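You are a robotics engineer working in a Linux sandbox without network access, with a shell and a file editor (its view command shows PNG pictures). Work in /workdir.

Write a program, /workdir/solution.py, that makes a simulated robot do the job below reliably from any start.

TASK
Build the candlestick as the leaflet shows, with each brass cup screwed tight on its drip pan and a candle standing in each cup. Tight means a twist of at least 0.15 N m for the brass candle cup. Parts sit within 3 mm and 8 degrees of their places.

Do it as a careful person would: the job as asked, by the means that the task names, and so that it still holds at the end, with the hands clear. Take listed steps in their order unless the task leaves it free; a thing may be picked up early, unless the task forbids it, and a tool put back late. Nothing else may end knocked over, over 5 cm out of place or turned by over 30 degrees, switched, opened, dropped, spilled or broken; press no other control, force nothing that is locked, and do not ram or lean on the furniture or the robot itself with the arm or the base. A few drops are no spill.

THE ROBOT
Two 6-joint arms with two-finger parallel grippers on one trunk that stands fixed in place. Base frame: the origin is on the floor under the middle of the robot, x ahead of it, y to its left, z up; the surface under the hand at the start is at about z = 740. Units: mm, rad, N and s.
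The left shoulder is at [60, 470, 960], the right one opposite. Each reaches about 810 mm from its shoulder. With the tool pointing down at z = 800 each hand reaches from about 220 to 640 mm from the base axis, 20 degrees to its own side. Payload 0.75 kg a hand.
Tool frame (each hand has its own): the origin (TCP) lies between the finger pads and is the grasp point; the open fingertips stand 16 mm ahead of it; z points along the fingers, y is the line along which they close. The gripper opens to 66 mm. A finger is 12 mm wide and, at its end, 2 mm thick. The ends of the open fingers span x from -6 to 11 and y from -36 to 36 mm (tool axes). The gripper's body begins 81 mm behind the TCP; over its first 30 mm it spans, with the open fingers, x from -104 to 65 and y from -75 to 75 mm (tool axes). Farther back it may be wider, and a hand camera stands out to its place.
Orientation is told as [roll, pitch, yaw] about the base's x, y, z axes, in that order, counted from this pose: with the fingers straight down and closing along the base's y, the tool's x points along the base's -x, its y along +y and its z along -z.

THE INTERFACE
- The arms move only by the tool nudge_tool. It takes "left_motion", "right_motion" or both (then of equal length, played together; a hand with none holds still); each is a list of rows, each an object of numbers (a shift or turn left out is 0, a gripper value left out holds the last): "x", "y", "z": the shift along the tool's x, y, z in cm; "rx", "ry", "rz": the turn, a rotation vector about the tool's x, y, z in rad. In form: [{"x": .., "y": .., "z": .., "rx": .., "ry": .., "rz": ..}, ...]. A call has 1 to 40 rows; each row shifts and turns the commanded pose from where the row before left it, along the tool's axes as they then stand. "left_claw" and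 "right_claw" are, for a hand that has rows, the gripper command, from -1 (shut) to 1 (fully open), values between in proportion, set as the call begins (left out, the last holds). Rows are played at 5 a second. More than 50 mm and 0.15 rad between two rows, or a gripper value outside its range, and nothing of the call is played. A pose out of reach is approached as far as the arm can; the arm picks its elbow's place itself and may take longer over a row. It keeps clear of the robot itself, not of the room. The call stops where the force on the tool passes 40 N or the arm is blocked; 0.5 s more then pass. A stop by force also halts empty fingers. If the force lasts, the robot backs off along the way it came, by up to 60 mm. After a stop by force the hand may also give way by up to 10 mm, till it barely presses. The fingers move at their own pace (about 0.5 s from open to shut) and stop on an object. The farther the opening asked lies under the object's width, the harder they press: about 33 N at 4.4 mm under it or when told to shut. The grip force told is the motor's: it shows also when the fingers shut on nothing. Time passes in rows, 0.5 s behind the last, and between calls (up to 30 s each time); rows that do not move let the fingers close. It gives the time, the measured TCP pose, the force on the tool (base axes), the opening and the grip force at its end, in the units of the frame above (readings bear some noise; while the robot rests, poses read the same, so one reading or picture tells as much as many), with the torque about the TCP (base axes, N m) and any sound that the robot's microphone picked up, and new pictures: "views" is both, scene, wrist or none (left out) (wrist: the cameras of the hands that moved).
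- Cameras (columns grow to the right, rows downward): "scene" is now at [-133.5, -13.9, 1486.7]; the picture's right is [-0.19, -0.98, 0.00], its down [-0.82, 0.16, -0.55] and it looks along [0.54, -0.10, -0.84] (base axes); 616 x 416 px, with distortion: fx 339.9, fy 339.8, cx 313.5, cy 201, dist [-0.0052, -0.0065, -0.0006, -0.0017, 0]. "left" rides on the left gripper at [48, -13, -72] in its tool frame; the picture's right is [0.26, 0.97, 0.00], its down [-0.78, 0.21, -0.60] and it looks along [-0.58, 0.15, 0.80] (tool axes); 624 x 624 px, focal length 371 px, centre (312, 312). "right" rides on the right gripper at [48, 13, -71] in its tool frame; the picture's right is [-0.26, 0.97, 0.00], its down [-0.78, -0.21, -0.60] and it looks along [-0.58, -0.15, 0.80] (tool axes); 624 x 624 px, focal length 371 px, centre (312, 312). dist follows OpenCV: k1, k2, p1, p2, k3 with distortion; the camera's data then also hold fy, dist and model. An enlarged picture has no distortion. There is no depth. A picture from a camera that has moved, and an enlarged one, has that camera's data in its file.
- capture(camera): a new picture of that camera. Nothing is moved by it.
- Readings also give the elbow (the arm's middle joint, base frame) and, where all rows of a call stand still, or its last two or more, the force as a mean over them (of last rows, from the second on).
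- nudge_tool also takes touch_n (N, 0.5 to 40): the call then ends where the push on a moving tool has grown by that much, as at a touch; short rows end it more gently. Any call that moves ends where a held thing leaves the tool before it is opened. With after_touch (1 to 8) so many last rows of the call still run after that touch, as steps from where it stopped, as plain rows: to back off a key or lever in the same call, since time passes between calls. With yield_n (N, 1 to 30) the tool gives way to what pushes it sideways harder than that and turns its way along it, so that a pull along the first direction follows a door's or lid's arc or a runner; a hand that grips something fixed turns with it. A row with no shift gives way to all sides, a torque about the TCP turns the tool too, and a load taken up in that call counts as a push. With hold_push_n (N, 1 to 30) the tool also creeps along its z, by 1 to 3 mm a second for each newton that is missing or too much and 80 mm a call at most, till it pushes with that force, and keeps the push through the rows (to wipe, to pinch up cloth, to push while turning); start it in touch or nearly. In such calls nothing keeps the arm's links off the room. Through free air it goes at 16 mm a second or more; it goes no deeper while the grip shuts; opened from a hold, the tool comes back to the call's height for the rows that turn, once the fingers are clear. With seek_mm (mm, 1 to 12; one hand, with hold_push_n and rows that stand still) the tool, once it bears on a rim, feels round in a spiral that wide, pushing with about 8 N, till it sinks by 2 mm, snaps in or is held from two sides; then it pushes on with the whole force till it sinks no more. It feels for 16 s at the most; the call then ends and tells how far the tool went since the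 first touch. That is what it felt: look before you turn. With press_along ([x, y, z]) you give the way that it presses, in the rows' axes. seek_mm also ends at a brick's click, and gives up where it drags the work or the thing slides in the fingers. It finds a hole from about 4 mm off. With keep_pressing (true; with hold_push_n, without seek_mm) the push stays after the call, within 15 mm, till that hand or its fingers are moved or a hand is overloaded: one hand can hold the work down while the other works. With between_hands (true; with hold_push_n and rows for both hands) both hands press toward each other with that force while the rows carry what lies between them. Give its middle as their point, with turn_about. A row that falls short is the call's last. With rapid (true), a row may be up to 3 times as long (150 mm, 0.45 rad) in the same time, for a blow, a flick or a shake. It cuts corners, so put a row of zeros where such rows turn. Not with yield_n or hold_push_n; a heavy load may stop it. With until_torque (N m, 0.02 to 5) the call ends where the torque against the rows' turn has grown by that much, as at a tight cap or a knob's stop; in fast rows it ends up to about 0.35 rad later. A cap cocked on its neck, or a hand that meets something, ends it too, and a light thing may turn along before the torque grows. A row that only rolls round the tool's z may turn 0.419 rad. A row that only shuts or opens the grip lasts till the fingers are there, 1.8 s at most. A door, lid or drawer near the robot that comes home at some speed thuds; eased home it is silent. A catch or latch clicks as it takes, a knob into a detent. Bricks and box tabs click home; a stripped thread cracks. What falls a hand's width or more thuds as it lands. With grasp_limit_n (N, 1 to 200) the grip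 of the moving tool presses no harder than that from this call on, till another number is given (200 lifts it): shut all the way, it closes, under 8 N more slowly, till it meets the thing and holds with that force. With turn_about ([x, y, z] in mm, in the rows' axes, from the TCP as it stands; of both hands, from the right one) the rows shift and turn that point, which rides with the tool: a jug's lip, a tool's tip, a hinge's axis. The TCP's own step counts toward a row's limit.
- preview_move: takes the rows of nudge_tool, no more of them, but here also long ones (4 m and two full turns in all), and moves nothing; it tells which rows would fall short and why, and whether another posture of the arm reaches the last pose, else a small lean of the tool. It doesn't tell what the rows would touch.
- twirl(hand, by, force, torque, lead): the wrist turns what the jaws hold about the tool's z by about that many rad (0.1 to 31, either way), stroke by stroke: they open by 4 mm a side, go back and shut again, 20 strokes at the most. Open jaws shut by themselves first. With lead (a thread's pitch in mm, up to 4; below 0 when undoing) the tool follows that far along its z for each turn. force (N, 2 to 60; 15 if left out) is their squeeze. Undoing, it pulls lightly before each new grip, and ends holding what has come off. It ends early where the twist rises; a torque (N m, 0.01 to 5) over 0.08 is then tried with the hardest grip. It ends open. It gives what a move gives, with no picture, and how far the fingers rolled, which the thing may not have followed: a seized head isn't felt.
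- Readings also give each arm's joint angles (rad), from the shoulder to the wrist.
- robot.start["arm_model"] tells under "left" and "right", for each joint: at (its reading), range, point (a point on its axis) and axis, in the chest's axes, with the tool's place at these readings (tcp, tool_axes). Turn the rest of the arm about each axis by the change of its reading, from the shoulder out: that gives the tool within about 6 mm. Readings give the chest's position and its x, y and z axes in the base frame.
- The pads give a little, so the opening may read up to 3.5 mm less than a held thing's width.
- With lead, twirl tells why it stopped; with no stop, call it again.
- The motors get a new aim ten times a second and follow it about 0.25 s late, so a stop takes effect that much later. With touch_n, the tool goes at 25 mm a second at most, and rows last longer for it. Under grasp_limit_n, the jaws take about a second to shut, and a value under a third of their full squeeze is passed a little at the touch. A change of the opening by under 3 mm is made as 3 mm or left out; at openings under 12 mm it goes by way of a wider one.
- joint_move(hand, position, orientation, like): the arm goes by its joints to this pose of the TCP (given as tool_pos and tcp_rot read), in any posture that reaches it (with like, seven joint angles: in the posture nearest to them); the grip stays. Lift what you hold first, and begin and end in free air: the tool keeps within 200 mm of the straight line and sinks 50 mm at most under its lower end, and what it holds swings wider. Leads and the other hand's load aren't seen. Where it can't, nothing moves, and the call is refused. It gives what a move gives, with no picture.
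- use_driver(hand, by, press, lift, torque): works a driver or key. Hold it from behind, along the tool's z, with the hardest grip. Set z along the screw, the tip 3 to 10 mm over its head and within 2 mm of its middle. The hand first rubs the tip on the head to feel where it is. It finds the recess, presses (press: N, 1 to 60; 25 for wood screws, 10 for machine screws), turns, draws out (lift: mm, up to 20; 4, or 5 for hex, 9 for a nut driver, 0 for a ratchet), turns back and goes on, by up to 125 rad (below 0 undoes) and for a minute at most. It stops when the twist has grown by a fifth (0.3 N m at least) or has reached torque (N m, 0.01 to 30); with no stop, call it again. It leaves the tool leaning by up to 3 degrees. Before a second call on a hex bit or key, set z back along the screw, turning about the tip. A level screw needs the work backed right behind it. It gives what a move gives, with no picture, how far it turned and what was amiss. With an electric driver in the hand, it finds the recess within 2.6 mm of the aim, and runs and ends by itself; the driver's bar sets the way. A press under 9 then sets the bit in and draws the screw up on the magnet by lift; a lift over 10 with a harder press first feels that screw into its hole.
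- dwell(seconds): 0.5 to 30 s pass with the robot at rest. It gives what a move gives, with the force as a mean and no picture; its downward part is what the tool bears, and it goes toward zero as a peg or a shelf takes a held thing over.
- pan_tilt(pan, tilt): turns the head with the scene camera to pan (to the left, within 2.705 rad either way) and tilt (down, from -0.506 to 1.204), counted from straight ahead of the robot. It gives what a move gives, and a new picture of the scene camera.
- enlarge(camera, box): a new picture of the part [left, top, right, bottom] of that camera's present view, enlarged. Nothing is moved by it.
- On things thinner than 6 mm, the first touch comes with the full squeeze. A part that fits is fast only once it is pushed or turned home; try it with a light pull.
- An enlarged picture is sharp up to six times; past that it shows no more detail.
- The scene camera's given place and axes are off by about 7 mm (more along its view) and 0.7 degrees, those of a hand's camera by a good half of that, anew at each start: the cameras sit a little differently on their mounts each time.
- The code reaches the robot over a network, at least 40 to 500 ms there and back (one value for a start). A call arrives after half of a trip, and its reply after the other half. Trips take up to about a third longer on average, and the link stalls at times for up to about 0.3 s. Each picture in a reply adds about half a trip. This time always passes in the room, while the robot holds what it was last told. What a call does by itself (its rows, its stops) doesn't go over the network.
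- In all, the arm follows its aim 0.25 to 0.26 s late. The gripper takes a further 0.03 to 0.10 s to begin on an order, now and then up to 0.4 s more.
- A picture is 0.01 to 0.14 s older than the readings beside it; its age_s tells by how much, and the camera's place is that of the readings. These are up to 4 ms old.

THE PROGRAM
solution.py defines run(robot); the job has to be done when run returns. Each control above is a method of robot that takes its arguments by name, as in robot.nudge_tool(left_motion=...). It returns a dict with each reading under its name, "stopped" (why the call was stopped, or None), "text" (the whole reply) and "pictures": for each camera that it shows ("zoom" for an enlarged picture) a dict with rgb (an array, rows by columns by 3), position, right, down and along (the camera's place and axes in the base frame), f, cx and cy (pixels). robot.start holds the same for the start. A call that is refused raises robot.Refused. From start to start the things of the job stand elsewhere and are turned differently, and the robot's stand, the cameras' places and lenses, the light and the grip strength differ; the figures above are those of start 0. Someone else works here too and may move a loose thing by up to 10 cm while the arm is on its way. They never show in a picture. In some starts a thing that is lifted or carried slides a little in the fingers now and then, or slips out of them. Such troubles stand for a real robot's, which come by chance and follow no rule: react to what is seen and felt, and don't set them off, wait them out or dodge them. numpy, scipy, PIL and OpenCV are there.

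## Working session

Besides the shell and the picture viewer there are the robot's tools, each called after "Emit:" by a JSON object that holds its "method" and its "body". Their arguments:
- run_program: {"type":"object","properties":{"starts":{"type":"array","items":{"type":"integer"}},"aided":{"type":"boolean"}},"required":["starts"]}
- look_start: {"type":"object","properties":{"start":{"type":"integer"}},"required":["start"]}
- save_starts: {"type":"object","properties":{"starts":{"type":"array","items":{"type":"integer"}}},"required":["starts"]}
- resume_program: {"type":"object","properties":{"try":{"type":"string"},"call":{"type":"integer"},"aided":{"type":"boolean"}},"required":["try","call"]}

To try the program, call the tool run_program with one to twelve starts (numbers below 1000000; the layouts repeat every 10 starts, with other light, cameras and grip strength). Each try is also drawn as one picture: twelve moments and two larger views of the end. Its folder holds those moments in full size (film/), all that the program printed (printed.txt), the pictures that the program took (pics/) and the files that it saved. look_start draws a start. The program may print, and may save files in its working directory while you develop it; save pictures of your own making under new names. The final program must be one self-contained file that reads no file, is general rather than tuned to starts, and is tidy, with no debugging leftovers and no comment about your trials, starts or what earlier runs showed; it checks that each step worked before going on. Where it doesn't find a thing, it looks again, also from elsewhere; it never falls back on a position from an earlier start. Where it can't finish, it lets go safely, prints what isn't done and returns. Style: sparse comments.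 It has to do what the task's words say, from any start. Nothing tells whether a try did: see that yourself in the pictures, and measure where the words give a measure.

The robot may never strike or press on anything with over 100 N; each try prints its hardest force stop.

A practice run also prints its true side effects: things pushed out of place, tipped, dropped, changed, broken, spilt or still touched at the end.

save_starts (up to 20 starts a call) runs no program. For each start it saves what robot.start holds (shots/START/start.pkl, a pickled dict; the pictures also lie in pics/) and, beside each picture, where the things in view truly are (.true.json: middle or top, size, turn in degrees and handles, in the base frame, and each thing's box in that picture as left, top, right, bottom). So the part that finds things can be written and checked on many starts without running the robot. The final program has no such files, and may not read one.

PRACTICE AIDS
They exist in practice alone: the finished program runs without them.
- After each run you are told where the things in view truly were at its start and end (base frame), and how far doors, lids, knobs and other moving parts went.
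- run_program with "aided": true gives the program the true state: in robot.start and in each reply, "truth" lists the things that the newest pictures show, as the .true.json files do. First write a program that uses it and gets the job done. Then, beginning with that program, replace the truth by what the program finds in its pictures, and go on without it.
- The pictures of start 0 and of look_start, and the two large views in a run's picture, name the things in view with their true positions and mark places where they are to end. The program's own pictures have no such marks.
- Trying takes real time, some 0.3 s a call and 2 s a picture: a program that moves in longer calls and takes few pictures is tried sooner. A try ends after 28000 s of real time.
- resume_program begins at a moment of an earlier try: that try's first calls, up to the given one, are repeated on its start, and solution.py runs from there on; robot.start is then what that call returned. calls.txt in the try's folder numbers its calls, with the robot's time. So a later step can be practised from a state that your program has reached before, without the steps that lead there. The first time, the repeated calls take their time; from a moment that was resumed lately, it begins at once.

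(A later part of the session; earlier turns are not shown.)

Emit:
{"method": "run_program", "body": {"starts": [0,1,2,3,4,5,6,7,8,9], "aided": true}}

```text
start 0: the program ran to its end; ended at 197 s after 147 calls; force stops 0; side effects: none; picture: runs/006_start0/film.png
truly, at the start (base frame, mm): candlestick foot middle [556.0, -28.0, 819.0], turned -9.0 degrees; iron ball middle [675.0, -402.0, 760.0], turned 21.0 degrees; long candle arm middle [310.0, -45.0, 769.0], turned -90.0 degrees; brass spacer middle [622.0, -162.0, 757.0], turned -176.0 degrees; short candle arm middle [377.0, 124.0, 767.0], turned 175.0 degrees; drip pan middle [345.0, 299.0, 745.0], turned 69.0 degrees; beeswax candle middle [377.0, -75.0, 779.0], turned -37.0 degrees; drip pan middle [626.0, 253.0, 745.0], turned -19.0 degrees; beeswax candle middle [344.0, -313.0, 779.0], turned 104.0 degrees; drip pan middle [529.0, 264.0, 745.0], turned 25.0 degrees; beeswax candle middle [526.0, -342.0, 779.0], turned -162.0 degrees; drip pan middle [387.0, 200.0, 745.0], turned 64.0 degrees; beeswax candle middle [481.0, -221.0, 779.0], turned -45.0 degrees; drip pan middle [534.0, 181.0, 745.0], turned -3.0 degrees; beeswax candle middle [517.0, -134.0, 779.0], turned -18.0 degrees; brass candle cup middle [404.0, 29.0, 753.0], turned -19.0 degrees
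truly, at the end (base frame, mm): candlestick foot middle [556.0, -28.0, 819.0], turned -9.0 degrees; iron ball middle [675.0, -402.0, 760.0], turned 21.0 degrees; long candle arm middle [310.0, -45.0, 769.0], turned -90.0 degrees; brass spacer middle [622.0, -162.0, 757.0], turned -176.0 degrees; short candle arm middle [377.0, 124.0, 767.0], turned 175.0 degrees; drip pan middle [345.0, 299.0, 745.0], turned 69.0 degrees; beeswax candle middle [377.0, -75.0, 779.0], turned -37.0 degrees; drip pan middle [626.0, 253.0, 745.0], turned -19.0 degrees; beeswax candle middle [344.0, -313.0, 779.0], turned 104.0 degrees; drip pan middle [529.0, 264.0, 745.0], turned 25.0 degrees; beeswax candle middle [526.0, -342.0, 779.0], turned -162.0 degrees; drip pan middle [387.0, 200.0, 745.0], turned 64.0 degrees; beeswax candle middle [481.0, -221.0, 779.0], turned -45.0 degrees; drip pan middle [534.0, 181.0, 745.0], turned -3.0 degrees; beeswax candle middle [517.0, -134.0, 779.0], turned -18.0 degrees; brass candle cup middle [404.0, 29.0, 753.0], turned -19.0 degrees
.2] r[0.014, 0.061, -0.049] F[7.8, -4.8, 1.9] T[0.09, 0.23, -0.01] w66.0 g0.0 None
jm t47.1 p[425.5, 125.5, 993.7] r[-0.005, -0.014, 0.878] F[-9.7, 9.8, -3.4] T[-0.21, -0.18, -0.02] w66.0 g0.0 None
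jm t51.7 p[498.9, 367.1, 962.9] r[-0.028, -0.304, -0.833] F[10.1, -1.5, -0.7] T[0.07, 0.05, 0.01] w66.0 g0.1 None
jm t56.3 p[363.3, 75.1, 1003.1] r[0.138, 0.068, 0.686] F[-10.1, 12.8, -5.7] T[-0.22, -0.1, 0.0] w66.0 g0.1 None
jm t60.5 p[281.8, 499.1, 1055.3] r[-0.002, 0.023, 0.002] F[6.9, 0.6, 4.4] T[-0.07, 0.23, 0.04] w66.0 g0.1 None
jm t61.9 p[310.7, -404.7, 1021.8] r[-0.005, -0.082, 0.745] F[0.5, -0.4, 3.9] T[-0.11, 0.22, 0.01] w66.0 g0.0 None
jm t65.3 p[391.7, -203.1, 992.9] r[0.031, -0.039, 0.527] F[-7.3, -6.5, -2.3] T[-0.09, 0.15, 0.05] w66.0 g0.1 None
jm t68.6 p[341.7, -179.3, 970.8] r[0.021, -0.145, 1.328] F[8.6, 6.5, 1.9] T[-0.18, 0.11, 0.0] w66.0 g0.2 None
jm t72.2 p[256.1, -341.1, 977.7] r[0.045, -0.267, 0.286] F[5.8, 5.4, 2.9] T[-0.08, 0.17, 0.01] w66.0 g0.0 None
jm t75.8 p[317.7, -320.9, 974.0] r[0.007, -0.295, 1.131] F[-7.6, -2.2, -1.9] T[-0.1, 0.2, 0.04] w66.0 g0.0 None
jm t79.1 p[380.9, -268.2, 961.1] r[-0.122, -0.005, 2.138] F[-7.0, -5.0, -2.5] T[0.12, -0.11, 0.0] w66.0 g0.1 None
jm t83.1 p[446.3, -82.2, 962.0] r[0.009, -0.044, 1.297] F[-12.6, -12.4, -4.9] T[0.11, -0.2, 0.01] w66.0 g0.0 None
jm t86.7 p[378.9, -194.8, 996.3] r[-0.007, -0.043, 1.67] F[8.3, 7.0, 2.1] T[-0.11, 0.21, -0.06] w66.0 g0.1 None
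jm t90.2 p[343.3, -294.7, 998.0] r[-0.002, -0.092, 0.577] F[7.7, 5.5, 2.2] T[-0.08, 0.21, 0.0] w66.0 g0.0 None
jm t94.6 p[464.3, -230.5, 1009.1] r[0.1, 0.017, -1.595] F[-10.2, -5.7, -4.3] T[0.12, -0.18, 0.01] w66.0 g0.1 None
jm t98.7 p[395.4, -96.5, 975.5] r[-0.007, -0.072, 0.476] F[-8.8, -10.7, -3.2] T[0.1, -0.04, -0.05] w66.0 g0.1 None
jm t102.2 p[381.5, -166.6, 949.2] r[-0.078, -0.304, 1.145] F[7.8, 7.5, 0.3] T[-0.2, 0.12, 0.01] w66.0 g0.0 None
jm t105.9 p[283.8, -499.1, 1055.2] r[0.004, 0.014, 0.007] F[6.6, -0.5, 2.8] T[0.03, -0.19, 0.04] w66.0 g0.1 None
real 111.84755635261536
jm t107.7 p[329.9, 331.8, 1001.3] r[0.002, -0.098, -0.497] F[0.7, 0.5, 4.0] T[0.13, 0.27, 0.0] w66.0 g0.0 None
jm t109.4 p[330.0, -332.0, 1001.4] r[-0.002, -0.098, 0.496] F[0.3, 0.2, 5.1] T[-0.15, 0.17, 0.05] w66.0 g0.1 None
jm t153.4 p[457.5, 252.9, 974.6] r[-0.001, -0.087, -0.501] F[-8.8, 5.0, -3.2] T[-0.15, -0.2, 0.0] w66.0 g0.2 None
jm t155.0 p[457.1, -252.8, 974.4] r[0.0, -0.084, 0.499] F[-9.3, -5.5, -3.7] T[0.11, -0.19, 0.0] w66.0 g0.0 None
real 181.51377511024475

start 1: the program ran to its end; ended at 228 s after 147 calls; force stops 0; side effects: none; picture: runs/006_start1/film.png
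truly, at the start (base frame, mm): candlestick foot middle [536.0, 152.0, 819.0], turned -73.0 degrees; iron ball middle [517.0, -20.0, 760.0], turned -104.0 degrees; long candle arm middle [378.0, 114.0, 769.0], turned 67.0 degrees; brass spacer middle [383.0, -95.0, 757.0], turned -159.0 degrees; short candle arm middle [726.0, 365.0, 767.0], turned 28.0 degrees; drip pan middle [351.0, 441.0, 745.0], turned -80.0 degrees; beeswax candle middle [529.0, -264.0, 779.0], turned -38.0 degrees; drip pan middle [316.0, 334.0, 745.0], turned -96.0 degrees; beeswax candle middle [319.0, -43.0, 779.0], turned -9.0 degrees; drip pan middle [471.0, 309.0, 745.0], turned 38.0 degrees; beeswax candle middle [431.0, -118.0, 779.0], turned 130.0 degrees; drip pan middle [556.0, 310.0, 745.0], turned -179.0 degrees; beeswax candle middle [480.0, -201.0, 779.0], turned 49.0 degrees; drip pan middle [663.0, 510.0, 745.0], turned -159.0 degrees; beeswax candle middle [468.0, -243.0, 779.0], turned 13.0 degrees; brass candle cup middle [286.0, -161.0, 753.0], turned 62.0 degrees
truly, at the end (base frame, mm): candlestick foot middle [536.0, 152.0, 819.0], turned -73.0 degrees; iron ball middle [517.0, -20.0, 760.0], turned -104.0 degrees; long candle arm middle [378.0, 114.0, 769.0], turned 67.0 degrees; brass spacer middle [383.0, -95.0, 757.0], turned -159.0 degrees; short candle arm middle [726.0, 365.0, 767.0], turned 28.0 degrees; drip pan middle [351.0, 441.0, 745.0], turned -80.0 degrees; beeswax candle middle [529.0, -264.0, 779.0], turned -38.0 degrees; drip pan middle [316.0, 334.0, 745.0], turned -96.0 degrees; beeswax candle middle [319.0, -43.0, 779.0], turned -9.0 degrees; drip pan middle [471.0, 309.0, 745.0], turned 38.0 degrees; beeswax candle middle [431.0, -118.0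, 779.0], turned 130.0 degrees; drip pan middle [556.0, 310.0, 745.0], turned -179.0 degrees; beeswax candle middle [480.0, -201.0, 779.0], turned 49.0 degrees; drip pan middle [663.0, 510.0, 745.0], turned -159.0 degrees; beeswax candle middle [468.0, -243.0, 779.0], turned 13.0 degrees; brass candle cup middle [286.0, -161.0, 753.0], turned 62.0 degrees
0.138, -0.41] F[-5.5, 8.8, -3.6] T[-0.19, -0.04, 0.06] w65.9 g0.0 None
jm t51.3 p[331.7, 190.8, 979.4] r[-0.389, -0.134, 0.211] F[7.1, -5.8, 0.3] T[0.15, 0.06, -0.08] w65.9 g0.1 None
jm t55.3 p[331.5, 185.8, 981.6] r[0.0, -0.156, -0.656] F[-5.4, 6.2, -3.4] T[-0.14, -0.08, 0.03] w65.9 g0.1 None
jm t59.5 p[367.4, 204.9, 1009.1] r[-0.096, 0.08, -1.513] F[-7.4, 6.9, -3.6] T[-0.07, -0.18, -0.02] w65.9 g0.0 None
jm t63.8 p[282.9, 499.1, 1056.3] r[-0.005, 0.021, -0.009] F[6.6, -0.4, 4.3] T[-0.04, 0.02, -0.02] w65.9 g0.0 None
jm t65.6 p[314.8, -363.1, 993.9] r[0.005, 0.15, 0.689] F[-6.3, -3.0, -2.3] T[-0.04, 0.25, -0.09] w65.9 g0.0 None
jm t69.9 p[295.9, -92.4, 1000.5] r[0.033, -0.115, 0.265] F[-4.3, -8.2, -2.6] T[-0.18, 0.2, 0.01] w65.9 g0.0 None
jm t74.5 p[404.3, -20.6, 963.8] r[-0.009, -0.009, 0.569] F[-10.0, -13.4, -3.4] T[0.16, -0.16, -0.03] w65.9 g0.1 None
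jm t78.4 p[456.3, -124.1, 975.4] r[-0.059, 0.086, -0.151] F[14.5, 12.7, 3.6] T[-0.19, 0.15, 0.03] w65.9 g0.0 None
jm t83.1 p[331.0, -280.9, 1013.9] r[-0.01, -0.096, 0.3] F[6.5, 5.2, 2.2] T[-0.11, 0.23, -0.06] w65.9 g0.0 None
jm t87.1 p[385.7, -120.7, 986.6] r[-0.033, -0.169, 0.916] F[-6.7, -6.7, -1.7] T[-0.19, 0.14, -0.01] w65.9 g0.0 None
jm t91.1 p[314.2, -291.1, 983.4] r[0.002, 0.129, 0.792] F[7.1, 4.5, -1.8] T[0.12, -0.22, -0.03] w65.9 g0.0 None
jm t96.2 p[523.0, -132.6, 1000.5] r[-0.403, -0.019, 2.925] F[-13.2, -7.4, -3.8] T[-0.07, -0.08, -0.08] w65.9 g0.0 None
jm t101.6 p[400.9, -347.7, 977.8] r[0.0, -0.224, 0.314] F[8.0, 3.9, 0.6] T[-0.07, 0.24, 0.01] w65.9 g0.0 None
jm t106.5 p[280.7, 10.3, 993.2] r[-0.035, 0.028, 0.293] F[-7.7, -15.2, -5.2] T[0.22, -0.1, 0.04] w65.9 g0.0 None
jm t111.4 p[364.9, -365.2, 988.2] r[0.016, -0.211, 0.738] F[7.9, 3.2, 1.3] T[-0.05, 0.2, -0.02] w65.9 g0.0 None
jm t116.0 p[459.4, -96.2, 997.5] r[0.075, -0.22, 0.481] F[-9.5, -9.0, -4.4] T[0.19, -0.13, 0.02] w65.9 g0.0 None
jm t120.5 p[283.2, -499.4, 1056.1] r[0.002, 0.014, 0.002] F[6.3, 0.5, 2.5] T[-0.08, -0.21, -0.02] w65.9 g0.1 None
real 114.99659609794617
jm t122.4 p[329.9, 332.4, 1000.8] r[0.0, -0.094, -0.496] F[0.5, -0.4, 3.8] T[0.19, 0.15, -0.05] w65.9 g0.0 None
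jm t124.3 p[329.4, -331.9, 1000.8] r[-0.002, -0.099, 0.496] F[-0.2, 0.0, 3.2] T[-0.1, 0.24, 0.02] w65.9 g0.2 None
jm t175.6 p[457.0, 252.6, 974.0] r[0.002, -0.084, -0.498] F[-8.4, 6.3, -3.0] T[-0.15, -0.12, 0.0] w65.9 g0.0 None
jm t177.4 p[457.7, -253.3, 974.7] r[0.0, -0.084, 0.499] F[-8.3, -5.1, -2.2] T[0.02, -0.24, 0.02] w65.9 g0.1 None
real 197.910404920578

start 2: the program ran to its end; ended at 6 s after 9 calls; force stops 0; side effects: none; picture: runs/006_start2/film.png
truly, at the start (base frame, mm): candlestick foot middle [489.0, 87.0, 819.0], turned -93.0 degrees; iron ball middle [459.0, -17.0, 760.0], turned 1.0 degrees; long candle arm middle [328.0, -79.0, 769.0], turned -103.0 degrees; brass spacer middle [529.0, -233.0, 757.0], turned 167.0 degrees; short candle arm middle [690.0, 440.0, 767.0], turned 49.0 degrees; drip pan middle [339.0, 240.0, 745.0], turned 174.0 degrees; beeswax candle middle [644.0, -240.0, 779.0], turned 122.0 degrees; drip pan middle [413.0, 327.0, 745.0], turned -3.0 degrees; beeswax candle middle [597.0, 74.0, 779.0], turned 114.0 degrees; drip pan middle [325.0, 326.0, 745.0], turned 4.0 degrees; beeswax candle middle [601.0, 23.0, 779.0], turned -144.0 degrees; drip pan middle [375.0, 128.0, 745.0], turned -178.0 degrees; beeswax candle middle [509.0, -70.0, 779.0], turned -98.0 degrees; drip pan middle [555.0, 253.0, 745.0], turned -71.0 degrees; beeswax candle middle [484.0, -284.0, 779.0], turned -148.0 degrees; brass candle cup middle [522.0, -149.0, 753.0], turned -126.0 degrees
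truly, at the end (base frame, mm): candlestick foot middle [489.0, 87.0, 819.0], turned -93.0 degrees; iron ball middle [459.0, -17.0, 760.0], turned 1.0 degrees; long candle arm middle [328.0, -79.0, 769.0], turned -103.0 degrees; brass spacer middle [529.0, -233.0, 757.0], turned 167.0 degrees; short candle arm middle [690.0, 440.0, 767.0], turned 49.0 degrees; drip pan middle [339.0, 240.0, 745.0], turned 174.0 degrees; beeswax candle middle [644.0, -240.0, 779.0], turned 122.0 degrees; drip pan middle [413.0, 327.0, 745.0], turned -3.0 degrees; beeswax candle middle [597.0, 74.0, 779.0], turned 114.0 degrees; drip pan middle [325.0, 326.0, 745.0], turned 4.0 degrees; beeswax candle middle [601.0, 23.0, 779.0], turned -144.0 degrees; drip pan middle [375.0, 128.0, 745.0], turned -178.0 degrees; beeswax candle middle [509.0, -70.0, 779.0], turned -98.0 degrees; drip pan middle [555.0, 253.0, 745.0], turned -71.0 degrees; beeswax candle middle [484.0, -284.0, 779.0], turned -148.0 degrees; brass candle cup middle [522.0, -149.0, 753.0], turned -126.0 degrees
jm t1.9 p[283.7, 499.1, 1056.1] r[-0.002, 0.014, 0.0] F[6.7, -0.3, 2.9] T[-0.01, -0.17, 0.04] w66.1 g0.0 None
jm t4.0 p[282.1, -499.9, 1056.5] r[0.004, 0.025, -0.003] F[5.7, -0.1, 5.4] T[0.02, 0.26, -0.04] w66.1 g0.1 None
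real 9.107339859008789

start 3: the program ran to its end; ended at 195 s after 147 calls; force stops 0; side effects: none; picture: runs/006_start3/film.png
truly, at the start (base frame, mm): candlestick foot middle [556.0, -15.0, 819.0], turned -78.0 degrees; iron ball middle [733.0, -261.0, 760.0], turned -75.0 degrees; long candle arm middle [374.0, -46.0, 769.0], turned -120.0 degrees; brass spacer middle [706.0, -192.0, 757.0], turned -45.0 degrees; short candle arm middle [671.0, 298.0, 767.0], turned -63.0 degrees; drip pan middle [439.0, 322.0, 745.0], turned 0.0 degrees; beeswax candle middle [515.0, -213.0, 779.0], turned 179.0 degrees; drip pan middle [563.0, 179.0, 745.0], turned -101.0 degrees; beeswax candle middle [395.0, -310.0, 779.0], turned -133.0 degrees; drip pan middle [366.0, 149.0, 745.0], turned 158.0 degrees; beeswax candle middle [696.0, -86.0, 779.0], turned -50.0 degrees; drip pan middle [471.0, 135.0, 745.0], turned -168.0 degrees; beeswax candle middle [480.0, -372.0, 779.0], turned -12.0 degrees; drip pan middle [552.0, 310.0, 745.0], turned -112.0 degrees; beeswax candle middle [567.0, -325.0, 779.0], turned -45.0 degrees; brass candle cup middle [454.0, -264.0, 753.0], turned -176.0 degrees
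truly, at the end (base frame, mm): candlestick foot middle [556.0, -15.0, 819.0], turned -78.0 degrees; iron ball middle [733.0, -261.0, 760.0], turned -75.0 degrees; long candle arm middle [374.0, -46.0, 769.0], turned -120.0 degrees; brass spacer middle [706.0, -192.0, 757.0], turned -45.0 degrees; short candle arm middle [671.0, 298.0, 767.0], turned -63.0 degrees; drip pan middle [439.0, 322.0, 745.0], turned 0.0 degrees; beeswax candle middle [515.0, -213.0, 779.0], turned 179.0 degrees; drip pan middle [563.0, 179.0, 745.0], turned -101.0 degrees; beeswax candle middle [395.0, -310.0, 779.0], turned -133.0 degrees; drip pan middle [366.0, 149.0, 745.0], turned 158.0 degrees; beeswax candle middle [696.0, -86.0, 779.0], turned -50.0 degrees; drip pan middle [471.0, 135.0, 745.0], turned -168.0 degrees; beeswax candle middle [480.0, -372.0, 779.0], turned -12.0 degrees; drip pan middle [552.0, 310.0, 745.0], turned -112.0 degrees; beeswax candle middle [567.0, -325.0, 779.0], turned -45.0 degrees; brass candle cup middle [454.0, -264.0, 753.0], turned -176.0 degrees
[-0.009, -0.221, -1.131] F[6.7, -7.2, 0.4] T[-0.05, -0.17, 0.02] w66.0 g0.1 None
jm t42.9 p[426.5, 173.2, 990.9] r[-0.312, -0.178, 0.674] F[-8.1, 5.7, -3.3] T[-0.1, 0.0, -0.03] w66.0 g0.0 None
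jm t46.9 p[471.5, 167.1, 979.5] r[0.005, 0.201, -0.499] F[-16.4, 11.3, -5.6] T[0.0, -0.19, 0.01] w66.0 g0.0 None
jm t51.3 p[370.8, 252.4, 961.5] r[-0.026, -0.269, -0.644] F[8.0, -6.9, 0.5] T[0.12, 0.09, 0.0] w66.0 g0.0 None
jm t55.1 p[283.8, 499.6, 1055.4] r[-0.005, 0.016, -0.005] F[7.6, 0.4, 3.2] T[0.02, -0.14, 0.04] w66.0 g0.1 None
jm t57.0 p[411.7, -190.0, 1017.2] r[0.004, -0.016, 0.771] F[-7.4, -6.0, -2.4] T[-0.17, 0.1, 0.01] w66.0 g0.0 None
jm t60.8 p[388.0, -235.4, 956.4] r[0.037, -0.405, 0.824] F[7.0, 4.4, 0.6] T[-0.11, 0.16, 0.05] w66.0 g0.1 None
jm t64.4 p[399.6, -257.7, 964.6] r[0.005, 0.098, 0.935] F[-7.9, -5.1, -3.3] T[0.17, -0.18, 0.01] w66.0 g0.0 None
jm t68.1 p[342.3, -201.0, 983.0] r[-0.316, -0.011, 2.016] F[6.8, 6.3, 1.4] T[-0.12, 0.2, -0.08] w66.0 g0.0 None
jm t72.1 p[391.4, -284.1, 1047.8] r[-0.004, 0.16, 0.126] F[-9.3, -3.9, -5.4] T[0.07, -0.27, -0.01] w66.0 g0.0 None
jm t76.8 p[576.9, -314.2, 966.8] r[-0.356, -0.037, 2.148] F[-6.2, -1.1, -1.3] T[-0.11, 0.23, 0.03] w66.0 g0.0 None
jm t81.5 p[471.6, -168.0, 977.3] r[-0.007, -0.051, 0.11] F[-10.7, -7.4, -3.6] T[0.23, -0.12, 0.01] w66.0 g0.1 None
jm t85.3 p[392.5, -270.0, 954.6] r[-0.066, -0.023, 1.363] F[7.2, 5.8, 0.9] T[-0.05, 0.23, -0.09] w66.0 g0.1 None
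jm t88.9 p[487.0, -276.7, 986.0] r[0.003, 0.05, 0.925] F[-10.4, -4.8, -3.8] T[0.09, -0.23, 0.06] w66.0 g0.1 None
jm t92.3 p[430.3, -118.8, 975.7] r[0.039, -0.106, 0.932] F[-6.3, -4.0, -0.9] T[-0.22, 0.11, 0.02] w66.0 g0.2 None
jm t95.5 p[394.6, -105.9, 1015.7] r[0.002, -0.009, 0.796] F[-7.2, -8.0, -4.7] T[0.2, -0.08, 0.03] w66.0 g0.0 None
jm t99.5 p[397.0, -322.7, 971.0] r[-0.051, -0.052, 1.827] F[7.8, 3.8, 1.2] T[-0.07, 0.23, -0.02] w66.0 g0.1 None
jm t103.5 p[283.3, -499.9, 1056.1] r[0.003, 0.014, 0.01] F[6.6, -1.4, 2.2] T[0.02, -0.22, 0.0] w66.0 g0.0 None
real 108.00894975662231
jm t105.2 p[330.4, 332.2, 1000.9] r[0.002, -0.098, -0.496] F[0.6, -0.6, 3.4] T[0.13, 0.14, -0.04] w66.0 g0.0 None
jm t106.9 p[330.2, -332.5, 1000.4] r[0.0, -0.099, 0.499] F[1.3, 0.2, 4.0] T[-0.17, 0.17, 0.06] w66.0 g0.1 None
jm t153.5 p[457.2, 253.4, 974.0] r[0.004, -0.084, -0.501] F[-8.8, 5.3, -2.5] T[-0.02, -0.17, 0.0] w66.0 g0.0 None
jm t155.2 p[457.5, -252.3, 974.6] r[0.0, -0.09, 0.498] F[-8.5, -4.8, -2.4] T[0.18, -0.19, 0.01] w66.0 g0.0 None
real 180.2525680065155

start 4: the program ran to its end; ended at 6 s after 9 calls; force stops 0; side effects: none; picture: runs/006_start4/film.png
truly, at the start (base frame, mm): candlestick foot middle [487.0, -15.0, 819.0], turned -88.0 degrees; iron ball middle [376.0, -31.0, 760.0], turned 141.0 degrees; long candle arm middle [307.0, -26.0, 769.0], turned -88.0 degrees; brass spacer middle [467.0, -115.0, 757.0], turned 50.0 degrees; short candle arm middle [628.0, 161.0, 767.0], turned 72.0 degrees; drip pan middle [608.0, 334.0, 745.0], turned 48.0 degrees; beeswax candle middle [501.0, 83.0, 779.0], turned -56.0 degrees; drip pan middle [537.0, 190.0, 745.0], turned -22.0 degrees; beeswax candle middle [714.0, -303.0, 779.0],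 turned 37.0 degrees; drip pan middle [512.0, 287.0, 745.0], turned -112.0 degrees; beeswax candle middle [600.0, -63.0, 779.0], turned 20.0 degrees; drip pan middle [289.0, 168.0, 745.0], turned -140.0 degrees; beeswax candle middle [390.0, -296.0, 779.0], turned 152.0 degrees; drip pan middle [381.0, 299.0, 745.0], turned -38.0 degrees; beeswax candle middle [287.0, -277.0, 779.0], turned -40.0 degrees; brass candle cup middle [373.0, 117.0, 753.0], turned -45.0 degrees
truly, at the end (base frame, mm): candlestick foot middle [487.0, -15.0, 819.0], turned -88.0 degrees; iron ball middle [376.0, -31.0, 760.0], turned 141.0 degrees; long candle arm middle [307.0, -26.0, 769.0], turned -88.0 degrees; brass spacer middle [467.0, -115.0, 757.0], turned 50.0 degrees; short candle arm middle [628.0, 161.0, 767.0], turned 72.0 degrees; drip pan middle [608.0, 334.0, 745.0], turned 48.0 degrees; beeswax candle middle [501.0, 83.0, 779.0], turned -56.0 degrees; drip pan middle [537.0, 190.0, 745.0], turned -22.0 degrees; beeswax candle middle [714.0, -303.0, 779.0], turned 37.0 degrees; drip pan middle [512.0, 287.0, 745.0], turned -112.0 degrees; beeswax candle middle [600.0, -63.0, 779.0], turned 20.0 degrees; drip pan middle [289.0, 168.0, 745.0], turned -140.0 degrees; beeswax candle middle [390.0, -296.0, 779.0], turned 152.0 degrees; drip pan middle [381.0, 299.0, 745.0], turned -38.0 degrees; beeswax candle middle [287.0, -277.0, 779.0], turned -40.0 degrees; brass candle cup middle [373.0, 117.0, 753.0], turned -45.0 degrees
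jm t2.1 p[282.1, 499.7, 1055.9] r[-0.004, 0.023, 0.001] F[7.0, -0.4, 3.5] T[0.02, 0.28, 0.0] w66.0 g0.0 None
jm t3.8 p[284.0, -499.2, 1055.9] r[0.004, 0.014, 0.005] F[8.0, -0.8, 2.4] T[-0.06, -0.3, 0.01] w66.0 g0.0 None
real 9.75510835647583

start 5: the program ran to its end; ended at 150 s after 147 calls; force stops 0; side effects: none; picture: runs/006_start5/film.png
truly, at the start (base frame, mm): candlestick foot middle [571.0, 80.0, 819.0], turned -103.0 degrees; iron ball middle [509.0, -205.0, 760.0], turned 97.0 degrees; long candle arm middle [305.0, 47.0, 769.0], turned 93.0 degrees; brass spacer middle [691.0, -145.0, 757.0], turned 103.0 degrees; short candle arm middle [611.0, 401.0, 767.0], turned 105.0 degrees; drip pan middle [508.0, 395.0, 745.0], turned 28.0 degrees; beeswax candle middle [453.0, 0.0, 779.0], turned 68.0 degrees; drip pan middle [305.0, 238.0, 745.0], turned 166.0 degrees; beeswax candle middle [367.0, 78.0, 779.0], turned -141.0 degrees; drip pan middle [613.0, 221.0, 745.0], turned -58.0 degrees; beeswax candle middle [469.0, -58.0, 779.0], turned -73.0 degrees; drip pan middle [513.0, 260.0, 745.0], turned 162.0 degrees; beeswax candle middle [535.0, -27.0, 779.0], turned 71.0 degrees; drip pan middle [395.0, 241.0, 745.0], turned 123.0 degrees; beeswax candle middle [428.0, -250.0, 779.0], turned 94.0 degrees; brass candle cup middle [305.0, -269.0, 753.0], turned 89.0 degrees
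truly, at the end (base frame, mm): candlestick foot middle [571.0, 80.0, 819.0], turned -103.0 degrees; iron ball middle [509.0, -205.0, 760.0], turned 97.0 degrees; long candle arm middle [305.0, 47.0, 769.0], turned 93.0 degrees; brass spacer middle [691.0, -145.0, 757.0], turned 103.0 degrees; short candle arm middle [611.0, 401.0, 767.0], turned 105.0 degrees; drip pan middle [508.0, 395.0, 745.0], turned 28.0 degrees; beeswax candle middle [453.0, 0.0, 779.0], turned 68.0 degrees; drip pan middle [305.0, 238.0, 745.0], turned 166.0 degrees; beeswax candle middle [367.0, 78.0, 779.0], turned -141.0 degrees; drip pan middle [613.0, 221.0, 745.0], turned -58.0 degrees; beeswax candle middle [469.0, -58.0, 779.0], turned -73.0 degrees; drip pan middle [513.0, 260.0, 745.0], turned 162.0 degrees; beeswax candle middle [535.0, -27.0, 779.0], turned 71.0 degrees; drip pan middle [395.0, 241.0, 745.0], turned 123.0 degrees; beeswax candle middle [428.0, -250.0, 779.0], turned 94.0 degrees; brass candle cup middle [305.0, -269.0, 753.0], turned 89.0 degrees
r[0.014, -0.049, 0.028] F[8.9, -6.2, -1.1] T[-0.17, -0.14, 0.0] w66.0 g0.1 None
jm t33.0 p[416.6, 201.6, 971.8] r[-0.122, -0.263, 0.414] F[4.5, -3.5, -1.3] T[0.09, 0.18, 0.03] w66.0 g0.1 None
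jm t35.9 p[382.0, 191.1, 964.8] r[-0.004, -0.122, -0.728] F[-7.4, 5.0, -2.5] T[-0.1, -0.22, 0.01] w66.0 g0.0 None
jm t38.8 p[477.6, 93.9, 990.6] r[0.096, -0.113, -1.094] F[-11.7, 11.7, -5.0] T[-0.17, -0.11, 0.02] w66.0 g0.0 None
jm t42.2 p[283.5, 499.8, 1055.9] r[0.0, 0.019, -0.011] F[7.3, -1.1, 1.4] T[0.05, -0.23, 0.02] w66.0 g0.0 None
jm t43.8 p[312.0, -289.2, 961.3] r[-0.007, 0.035, 0.137] F[-5.7, -3.9, -2.2] T[-0.22, 0.15, 0.04] w66.0 g0.1 None
jm t47.0 p[429.7, -380.8, 1005.0] r[-0.03, -0.058, 1.433] F[-7.7, -0.8, -3.7] T[-0.01, -0.31, 0.02] w66.0 g0.0 None
jm t49.8 p[378.6, -158.9, 983.0] r[0.005, -0.019, 0.929] F[-5.9, -6.4, -3.2] T[0.0, -0.01, 0.04] w66.0 g0.0 None
jm t52.6 p[426.3, -64.0, 988.9] r[-0.002, 0.007, 0.182] F[-11.6, -13.7, -6.1] T[0.18, -0.16, 0.02] w66.0 g0.2 None
jm t55.8 p[328.7, -212.1, 953.1] r[-0.016, 0.176, 0.433] F[6.6, 7.2, 0.8] T[-0.19, 0.1, 0.02] w66.0 g0.0 None
jm t58.5 p[476.5, -238.7, 981.5] r[-0.15, 0.038, -0.719] F[-12.4, -6.5, -3.3] T[0.2, -0.16, 0.0] w66.0 g0.0 None
jm t62.0 p[277.4, -358.3, 985.7] r[-0.002, -0.321, 0.527] F[5.1, 3.0, 1.9] T[-0.16, 0.19, -0.04] w66.0 g0.2 None
jm t64.4 p[377.0, -299.5, 974.7] r[-0.127, -0.264, 0.698] F[-6.1, -3.9, -1.5] T[-0.03, 0.14, -0.04] w66.0 g0.1 None
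jm t67.2 p[350.9, -245.3, 1005.3] r[-0.003, 0.138, 0.684] F[-7.1, -5.8, -3.8] T[0.07, -0.23, 0.0] w66.0 g0.0 None
jm t69.7 p[357.2, -121.2, 1003.5] r[-0.115, -0.059, 1.655] F[-5.6, -6.9, -2.1] T[-0.19, 0.22, -0.07] w66.0 g0.0 None
jm t72.7 p[446.7, -294.5, 985.8] r[0.002, 0.098, -0.124] F[0.3, 1.4, 2.0] T[0.03, -0.24, 0.03] w66.0 g0.1 None
jm t75.3 p[422.2, -224.3, 997.3] r[0.361, 0.047, -0.742] F[8.7, 4.6, 3.3] T[-0.15, 0.19, 0.05] w66.0 g0.0 None
jm t78.2 p[283.7, -499.1, 1055.7] r[0.002, 0.012, -0.002] F[8.0, 0.1, 2.1] T[0.0, -0.22, -0.04] w66.0 g0.1 None
real 93.37987065315247
jm t79.8 p[329.5, 331.8, 1000.4] r[0.002, -0.1, -0.497] F[0.1, 0.7, 4.5] T[0.09, 0.2, 0.0] w66.0 g0.0 None
jm t81.2 p[329.5, -331.5, 1000.4] r[0.0, -0.096, 0.492] F[1.2, -0.6, 4.7] T[-0.07, 0.23, 0.02] w66.0 g0.0 None
jm t114.3 p[457.7, 252.9, 975.1] r[0.0, -0.087, -0.501] F[-8.5, 4.7, -2.5] T[-0.15, -0.08, -0.03] w66.0 g0.0 None
jm t115.8 p[457.7, -253.4, 974.0] r[0.003, -0.087, 0.494] F[-8.8, -5.8, -3.1] T[0.06, -0.23, -0.01] w66.0 g0.1 None
real 151.5428364276886

start 6: the program ran to its end; ended at 6 s after 9 calls; force stops 0; side effects: none; picture: runs/006_start6/film.png
truly, at the start (base frame, mm): candlestick foot middle [513.0, 58.0, 819.0], turned -8.0 degrees; iron ball middle [389.0, -83.0, 760.0], turned -83.0 degrees; long candle arm middle [344.0, 152.0, 769.0], turned -89.0 degrees; brass spacer middle [284.0, -216.0, 757.0], turned -99.0 degrees; short candle arm middle [569.0, 194.0, 767.0], turned -161.0 degrees; drip pan middle [556.0, 456.0, 745.0], turned -173.0 degrees; beeswax candle middle [421.0, 253.0, 779.0], turned -108.0 degrees; drip pan middle [557.0, 329.0, 745.0], turned 64.0 degrees; beeswax candle middle [517.0, -75.0, 779.0], turned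 -142.0 degrees; drip pan middle [292.0, 337.0, 745.0], turned -94.0 degrees; beeswax candle middle [653.0, -142.0, 779.0], turned -84.0 degrees; drip pan middle [650.0, 330.0, 745.0], turned -106.0 degrees; beeswax candle middle [713.0, -192.0, 779.0], turned 12.0 degrees; drip pan middle [459.0, 333.0, 745.0], turned -131.0 degrees; beeswax candle middle [293.0, -166.0, 779.0], turned -11.0 degrees; brass candle cup middle [398.0, 101.0, 753.0], turned 169.0 degrees
truly, at the end (base frame, mm): candlestick foot middle [513.0, 58.0, 819.0], turned -8.0 degrees; iron ball middle [389.0, -83.0, 760.0], turned -83.0 degrees; long candle arm middle [344.0, 152.0, 769.0], turned -89.0 degrees; brass spacer middle [284.0, -216.0, 757.0], turned -99.0 degrees; short candle arm middle [569.0, 194.0, 767.0], turned -161.0 degrees; drip pan middle [556.0, 456.0, 745.0], turned -173.0 degrees; beeswax candle middle [421.0, 253.0, 779.0], turned -108.0 degrees; drip pan middle [557.0, 329.0, 745.0], turned 64.0 degrees; beeswax candle middle [517.0, -75.0, 779.0], turned -142.0 degrees; drip pan middle [292.0, 337.0, 745.0], turned -94.0 degrees; beeswax candle middle [653.0, -142.0, 779.0], turned -84.0 degrees; drip pan middle [650.0, 330.0, 745.0], turned -106.0 degrees; beeswax candle middle [713.0, -192.0, 779.0], turned 12.0 degrees; drip pan middle [459.0, 333.0, 745.0], turned -131.0 degrees; beeswax candle middle [293.0, -166.0, 779.0], turned -11.0 degrees; brass candle cup middle [398.0, 101.0, 753.0], turned 169.0 degrees
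jm t1.9 p[283.4, 499.6, 1055.3] r[-0.005, 0.018, 0.003] F[7.4, -0.3, 3.0] T[0.06, -0.18, 0.01] w65.9 g0.0 None
jm t4.1 p[281.9, -499.6, 1055.4] r[0.005, 0.023, -0.002] F[6.3, 0.2, 3.3] T[0.09, 0.2, -0.03] w65.9 g0.0 None
real 11.364484071731567

start 7: the program ran to its end; ended at 184 s after 147 calls; force stops 0; side effects: none; picture: runs/006_start7/film.png
truly, at the start (base frame, mm): candlestick foot middle [549.0, 200.0, 819.0], turned 4.0 degrees; iron ball middle [513.0, -133.0, 760.0], turned 132.0 degrees; long candle arm middle [309.0, 80.0, 769.0], turned -90.0 degrees; brass spacer middle [444.0, -131.0, 757.0], turned 49.0 degrees; short candle arm middle [762.0, 381.0, 767.0], turned -32.0 degrees; drip pan middle [258.0, 475.0, 745.0], turned -65.0 degrees; beeswax candle middle [504.0, 54.0, 779.0], turned -68.0 degrees; drip pan middle [382.0, 340.0, 745.0], turned 176.0 degrees; beeswax candle middle [462.0, -190.0, 779.0], turned 175.0 degrees; drip pan middle [427.0, 243.0, 745.0], turned 69.0 degrees; beeswax candle middle [423.0, -31.0, 779.0], turned -16.0 degrees; drip pan middle [409.0, 148.0, 745.0], turned -166.0 degrees; beeswax candle middle [629.0, 65.0, 779.0], turned -11.0 degrees; drip pan middle [575.0, 318.0, 745.0], turned -112.0 degrees; beeswax candle middle [573.0, 83.0, 779.0], turned -117.0 degrees; brass candle cup middle [469.0, -21.0, 753.0], turned 0.0 degrees
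truly, at the end (base frame, mm): candlestick foot middle [549.0, 200.0, 819.0], turned 4.0 degrees; iron ball middle [513.0, -133.0, 760.0], turned 132.0 degrees; long candle arm middle [309.0, 80.0, 769.0], turned -90.0 degrees; brass spacer middle [444.0, -131.0, 757.0], turned 49.0 degrees; short candle arm middle [762.0, 381.0, 767.0], turned -32.0 degrees; drip pan middle [258.0, 475.0, 745.0], turned -65.0 degrees; beeswax candle middle [504.0, 54.0, 779.0], turned -68.0 degrees; drip pan middle [382.0, 340.0, 745.0], turned 176.0 degrees; beeswax candle middle [462.0, -190.0, 779.0], turned 175.0 degrees; drip pan middle [427.0, 243.0, 745.0], turned 69.0 degrees; beeswax candle middle [423.0, -31.0, 779.0], turned -16.0 degrees; drip pan middle [409.0, 148.0, 745.0], turned -166.0 degrees; beeswax candle middle [629.0, 65.0, 779.0], turned -11.0 degrees; drip pan middle [575.0, 318.0, 745.0], turned -112.0 degrees; beeswax candle middle [573.0, 83.0, 779.0], turned -117.0 degrees; brass candle cup middle [469.0, -21.0, 753.0], turned 0.0 degrees
4, -0.705] F[-12.7, 6.1, -4.7] T[-0.18, -0.21, -0.02] w66.1 g0.0 None
jm t42.5 p[365.5, 153.3, 968.7] r[0.026, -0.103, -1.021] F[7.5, -7.5, 1.1] T[0.12, 0.22, -0.02] w66.1 g0.0 None
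jm t45.4 p[280.4, 72.3, 1009.3] r[0.002, -0.042, -0.737] F[-4.1, 10.0, -4.1] T[-0.22, -0.1, 0.01] w66.1 g0.0 None
jm t48.2 p[354.9, 143.7, 1013.5] r[0.002, 0.042, -0.908] F[0.2, 0.6, -5.5] T[-0.14, -0.22, -0.01] w66.1 g0.0 None
jm t51.9 p[283.5, 499.3, 1056.1] r[-0.002, 0.012, -0.003] F[6.3, 0.9, 1.9] T[0.07, -0.18, 0.03] w66.1 g0.0 None
jm t53.8 p[354.6, -185.1, 996.7] r[0.0, -0.006, 0.739] F[-5.9, -6.3, -1.9] T[-0.23, 0.13, 0.04] w66.1 g0.0 None
jm t57.5 p[399.7, -38.9, 970.6] r[-0.04, 0.047, 0.452] F[-10.4, -15.1, -4.6] T[0.21, -0.14, -0.01] w66.1 g0.0 None
jm t61.5 p[452.4, -246.3, 956.8] r[-0.009, -0.143, 0.351] F[9.0, 5.7, 0.9] T[-0.11, 0.18, -0.04] w66.1 g0.1 None
jm t65.6 p[451.3, -248.7, 986.3] r[-0.155, -0.075, 2.499] F[-0.7, 0.3, -4.2] T[0.01, -0.26, -0.07] w66.1 g0.0 None
jm t70.0 p[326.3, -152.3, 958.8] r[-0.016, -0.201, 0.452] F[5.2, 6.9, 0.9] T[-0.2, 0.2, -0.02] w66.1 g0.0 None
jm t74.5 p[547.6, -385.1, 1013.1] r[-0.277, -0.06, 2.239] F[-10.1, -0.7, -3.7] T[-0.07, -0.24, -0.08] w66.1 g0.0 None
jm t78.9 p[293.9, -178.6, 975.8] r[-0.012, -0.128, 0.48] F[4.9, 6.1, 1.6] T[-0.16, 0.16, -0.06] w66.1 g0.1 None
jm t82.9 p[380.6, -53.7, 971.6] r[0.075, 0.16, 1.006] F[-11.5, -13.7, -4.8] T[0.13, -0.18, -0.05] w66.1 g0.2 None
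jm t86.9 p[392.5, -321.9, 987.0] r[0.014, -0.031, 0.731] F[7.4, 4.0, 1.6] T[-0.06, 0.18, 0.02] w66.1 g0.0 None
jm t90.0 p[344.3, -99.8, 1024.9] r[0.01, -0.036, 0.391] F[-6.9, -9.0, -4.8] T[0.13, -0.12, 0.02] w66.1 g0.1 None
jm t93.2 p[402.4, -193.4, 964.7] r[-0.026, -0.185, 0.111] F[6.6, 6.9, 0.0] T[-0.09, 0.19, -0.03] w66.1 g0.1 None
jm t97.4 p[548.5, -261.4, 957.9] r[0.091, 0.01, 2.086] F[-15.2, -7.1, -4.0] T[0.03, -0.25, -0.04] w66.1 g0.1 None
jm t101.2 p[281.8, -500.2, 1056.5] r[0.0, 0.021, 0.007] F[5.7, -1.2, 3.2] T[-0.03, 0.25, -0.03] w66.1 g0.0 None
real 103.11091136932373
jm t102.9 p[329.1, 331.6, 1000.0] r[0.002, -0.096, -0.501] F[1.1, -0.4, 4.1] T[0.06, 0.22, 0.01] w66.1 g0.0 None
jm t104.5 p[329.9, -331.9, 1000.1] r[-0.003, -0.093, 0.497] F[0.1, 0.3, 4.1] T[-0.2, 0.18, 0.02] w66.1 g0.0 None
jm t143.1 p[457.1, 252.5, 974.2] r[0.002, -0.085, -0.501] F[-8.6, 4.7, -2.7] T[-0.2, -0.19, -0.02] w66.1 g0.1 None
jm t144.6 p[457.7, -253.3, 974.1] r[-0.005, -0.082, 0.503] F[-8.2, -4.1, -2.2] T[0.03, -0.22, 0.05] w66.1 g0.0 None
real 171.90894770622253

start 8: the program ran to its end; ended at 5 s after 9 calls; force stops 0; side effects: none; picture: runs/006_start8/film.png
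truly, at the start (base frame, mm): candlestick foot middle [487.0, -88.0, 819.0], turned -91.0 degrees; iron ball middle [664.0, -411.0, 760.0], turned 66.0 degrees; long candle arm middle [297.0, -78.0, 769.0], turned -88.0 degrees; brass spacer middle [317.0, -453.0, 757.0], turned 73.0 degrees; short candle arm middle [600.0, 87.0, 767.0], turned 68.0 degrees; drip pan middle [406.0, 156.0, 745.0], turned 59.0 degrees; beeswax candle middle [294.0, -341.0, 779.0], turned -58.0 degrees; drip pan middle [305.0, 163.0, 745.0], turned 26.0 degrees; beeswax candle middle [617.0, -88.0, 779.0], turned 167.0 degrees; drip pan middle [413.0, 242.0, 745.0], turned -92.0 degrees; beeswax candle middle [404.0, -249.0, 779.0], turned -34.0 degrees; drip pan middle [410.0, 29.0, 745.0], turned -18.0 degrees; beeswax candle middle [440.0, -205.0, 779.0], turned -86.0 degrees; drip pan middle [489.0, 173.0, 745.0], turned 76.0 degrees; beeswax candle middle [443.0, -321.0, 779.0], turned -99.0 degrees; brass candle cup middle [363.0, -136.0, 753.0], turned 75.0 degrees
truly, at the end (base frame, mm): candlestick foot middle [487.0, -88.0, 819.0], turned -91.0 degrees; iron ball middle [664.0, -411.0, 760.0], turned 66.0 degrees; long candle arm middle [297.0, -78.0, 769.0], turned -88.0 degrees; brass spacer middle [317.0, -453.0, 757.0], turned 73.0 degrees; short candle arm middle [600.0, 87.0, 767.0], turned 68.0 degrees; drip pan middle [406.0, 156.0, 745.0], turned 59.0 degrees; beeswax candle middle [294.0, -341.0, 779.0], turned -58.0 degrees; drip pan middle [305.0, 163.0, 745.0], turned 26.0 degrees; beeswax candle middle [617.0, -88.0, 779.0], turned 167.0 degrees; drip pan middle [413.0, 242.0, 745.0], turned -92.0 degrees; beeswax candle middle [404.0, -249.0, 779.0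], turned -34.0 degrees; drip pan middle [410.0, 29.0, 745.0], turned -18.0 degrees; beeswax candle middle [440.0, -205.0, 779.0], turned -86.0 degrees; drip pan middle [489.0, 173.0, 745.0], turned 76.0 degrees; beeswax candle middle [443.0, -321.0, 779.0], turned -99.0 degrees; brass candle cup middle [363.0, -136.0, 753.0], turned 75.0 degrees
jm t2.0 p[283.8, 499.2, 1055.6] r[-0.005, 0.012, 0.0] F[7.2, 0.3, 2.9] T[-0.02, -0.19, 0.06] w66.1 g0.1 None
jm t3.4 p[284.2, -498.9, 1056.5] r[0.003, 0.012, 0.002] F[7.2, -0.5, 3.2] T[0.0, -0.26, -0.02] w66.1 g0.0 None
real 8.61454153060913

start 9: the program ran to its end; ended at 9 s after 9 calls; force stops 0; side effects: none; picture: runs/006_start9/film.png
truly, at the start (base frame, mm): candlestick foot middle [481.0, -106.0, 819.0], turned -93.0 degrees; iron ball middle [606.0, -159.0, 760.0], turned 160.0 degrees; long candle arm middle [269.0, -146.0, 769.0], turned -90.0 degrees; brass spacer middle [469.0, -278.0, 757.0], turned 170.0 degrees; short candle arm middle [690.0, 244.0, 767.0], turned -106.0 degrees; drip pan middle [413.0, 43.0, 745.0], turned 8.0 degrees; beeswax candle middle [631.0, 25.0, 779.0], turned -37.0 degrees; drip pan middle [308.0, 240.0, 745.0], turned 17.0 degrees; beeswax candle middle [283.0, -451.0, 779.0], turned -32.0 degrees; drip pan middle [536.0, 11.0, 745.0], turned -94.0 degrees; beeswax candle middle [672.0, -472.0, 779.0], turned -22.0 degrees; drip pan middle [471.0, 190.0, 745.0], turned 69.0 degrees; beeswax candle middle [655.0, -343.0, 779.0], turned 175.0 degrees; drip pan middle [570.0, 164.0, 745.0], turned 13.0 degrees; beeswax candle middle [516.0, -359.0, 779.0], turned 78.0 degrees; brass candle cup middle [348.0, -104.0, 753.0], turned -71.0 degrees
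truly, at the end (base frame, mm): candlestick foot middle [481.0, -106.0, 819.0], turned -93.0 degrees; iron ball middle [606.0, -159.0, 760.0], turned 160.0 degrees; long candle arm middle [269.0, -146.0, 769.0], turned -90.0 degrees; brass spacer middle [469.0, -278.0, 757.0], turned 170.0 degrees; short candle arm middle [690.0, 244.0, 767.0], turned -106.0 degrees; drip pan middle [413.0, 43.0, 745.0], turned 8.0 degrees; beeswax candle middle [631.0, 25.0, 779.0], turned -37.0 degrees; drip pan middle [308.0, 240.0, 745.0], turned 17.0 degrees; beeswax candle middle [283.0, -451.0, 779.0], turned -32.0 degrees; drip pan middle [536.0, 11.0, 745.0], turned -94.0 degrees; beeswax candle middle [672.0, -472.0, 779.0], turned -22.0 degrees; drip pan middle [471.0, 190.0, 745.0], turned 69.0 degrees; beeswax candle middle [655.0, -343.0, 779.0], turned 175.0 degrees; drip pan middle [570.0, 164.0, 745.0], turned 13.0 degrees; beeswax candle middle [516.0, -359.0, 779.0], turned 78.0 degrees; brass candle cup middle [348.0, -104.0, 753.0], turned -71.0 degrees
jm t2.4 p[282.8, 499.2, 1055.6] r[-0.005, 0.024, -0.002] F[7.4, 0.3, 3.7] T[-0.09, 0.2, -0.01] w65.9 g0.1 None
jm t4.1 p[283.9, -500.2, 1057.0] r[0.0, 0.01, 0.0] F[6.6, 0.3, 2.7] T[-0.06, -0.22, -0.04] w65.9 g0.0 None
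real 11.450919389724731
```

```bash
cd /workdir; grep real runs/0{06,07,08,09,10,11,12,13,14,15}*/printed.txt; ls -la --time-style=full-iso runs/*/printed.txt | cut -c30-
```

```text
runs/006_start0/printed.txt:real 11.6333327293396
runs/006_start0/printed.txt:real 111.84755635261536
runs/006_start0/printed.txt:real 181.51377511024475
runs/006_start1/printed.txt:real 12.554651260375977
runs/006_start1/printed.txt:real 114.99659609794617
runs/006_start1/printed.txt:real 197.910404920578
runs/006_start2/printed.txt:real 9.107339859008789
runs/006_start3/printed.txt:real 11.040236711502075
runs/006_start3/printed.txt:real 108.00894975662231
runs/006_start3/printed.txt:real 180.2525680065155
runs/006_start4/printed.txt:real 9.75510835647583
runs/006_start5/printed.txt:real 8.92361855506897
runs/006_start5/printed.txt:real 93.37987065315247
runs/006_start5/printed.txt:real 151.5428364276886
runs/006_start6/printed.txt:real 11.364484071731567
runs/006_start7/printed.txt:real 11.398350954055786
runs/006_start7/printed.txt:real 103.11091136932373
runs/006_start7/printed.txt:real 171.90894770622253
runs/006_start8/printed.txt:real 8.61454153060913
runs/006_start9/printed.txt:real 11.450919389724731
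 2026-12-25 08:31:19.772161790 +0000 runs/003_start0/printed.txt
 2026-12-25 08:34:58.424169782 +0000 runs/004_start0/printed.txt
 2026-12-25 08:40:08.744181124 +0000 runs/005_start0/printed.txt
 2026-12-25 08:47:23.923713530 +0000 runs/006_start0/printed.txt
 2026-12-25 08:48:03.104198461 +0000 runs/006_start1/printed.txt
 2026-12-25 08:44:53.124191518 +0000 runs/006_start2/printed.txt
 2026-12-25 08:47:46.780197865 +0000 runs/006_start3/printed.txt
 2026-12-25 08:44:32.344190758 +0000 runs/006_start4/printed.txt
 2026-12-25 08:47:16.615071766 +0000 runs/006_start5/printed.txt
 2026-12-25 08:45:17.540192410 +0000 runs/006_start6/printed.txt
 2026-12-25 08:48:00.452198364 +0000 runs/006_start7/printed.txt
 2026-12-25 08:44:30.856190704 +0000 runs/006_start8/printed.txt
 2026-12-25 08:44:33.708190808 +0000 runs/006_start9/printed.txtgrep: runs/007*/printed.txt: No such file or directory
grep: runs/008*/printed.txt: No such file or directory
grep: runs/009*/printed.txt: No such file or directory
grep: runs/010*/printed.txt: No such file or directory
grep: runs/011*/printed.txt: No such file or directory
grep: runs/012*/printed.txt: No such file or directory
grep: runs/013*/printed.txt: No such file or directory
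grep: runs/014*/printed.txt: No such file or directory
grep: runs/015*/printed.txt: No such file or directory
```

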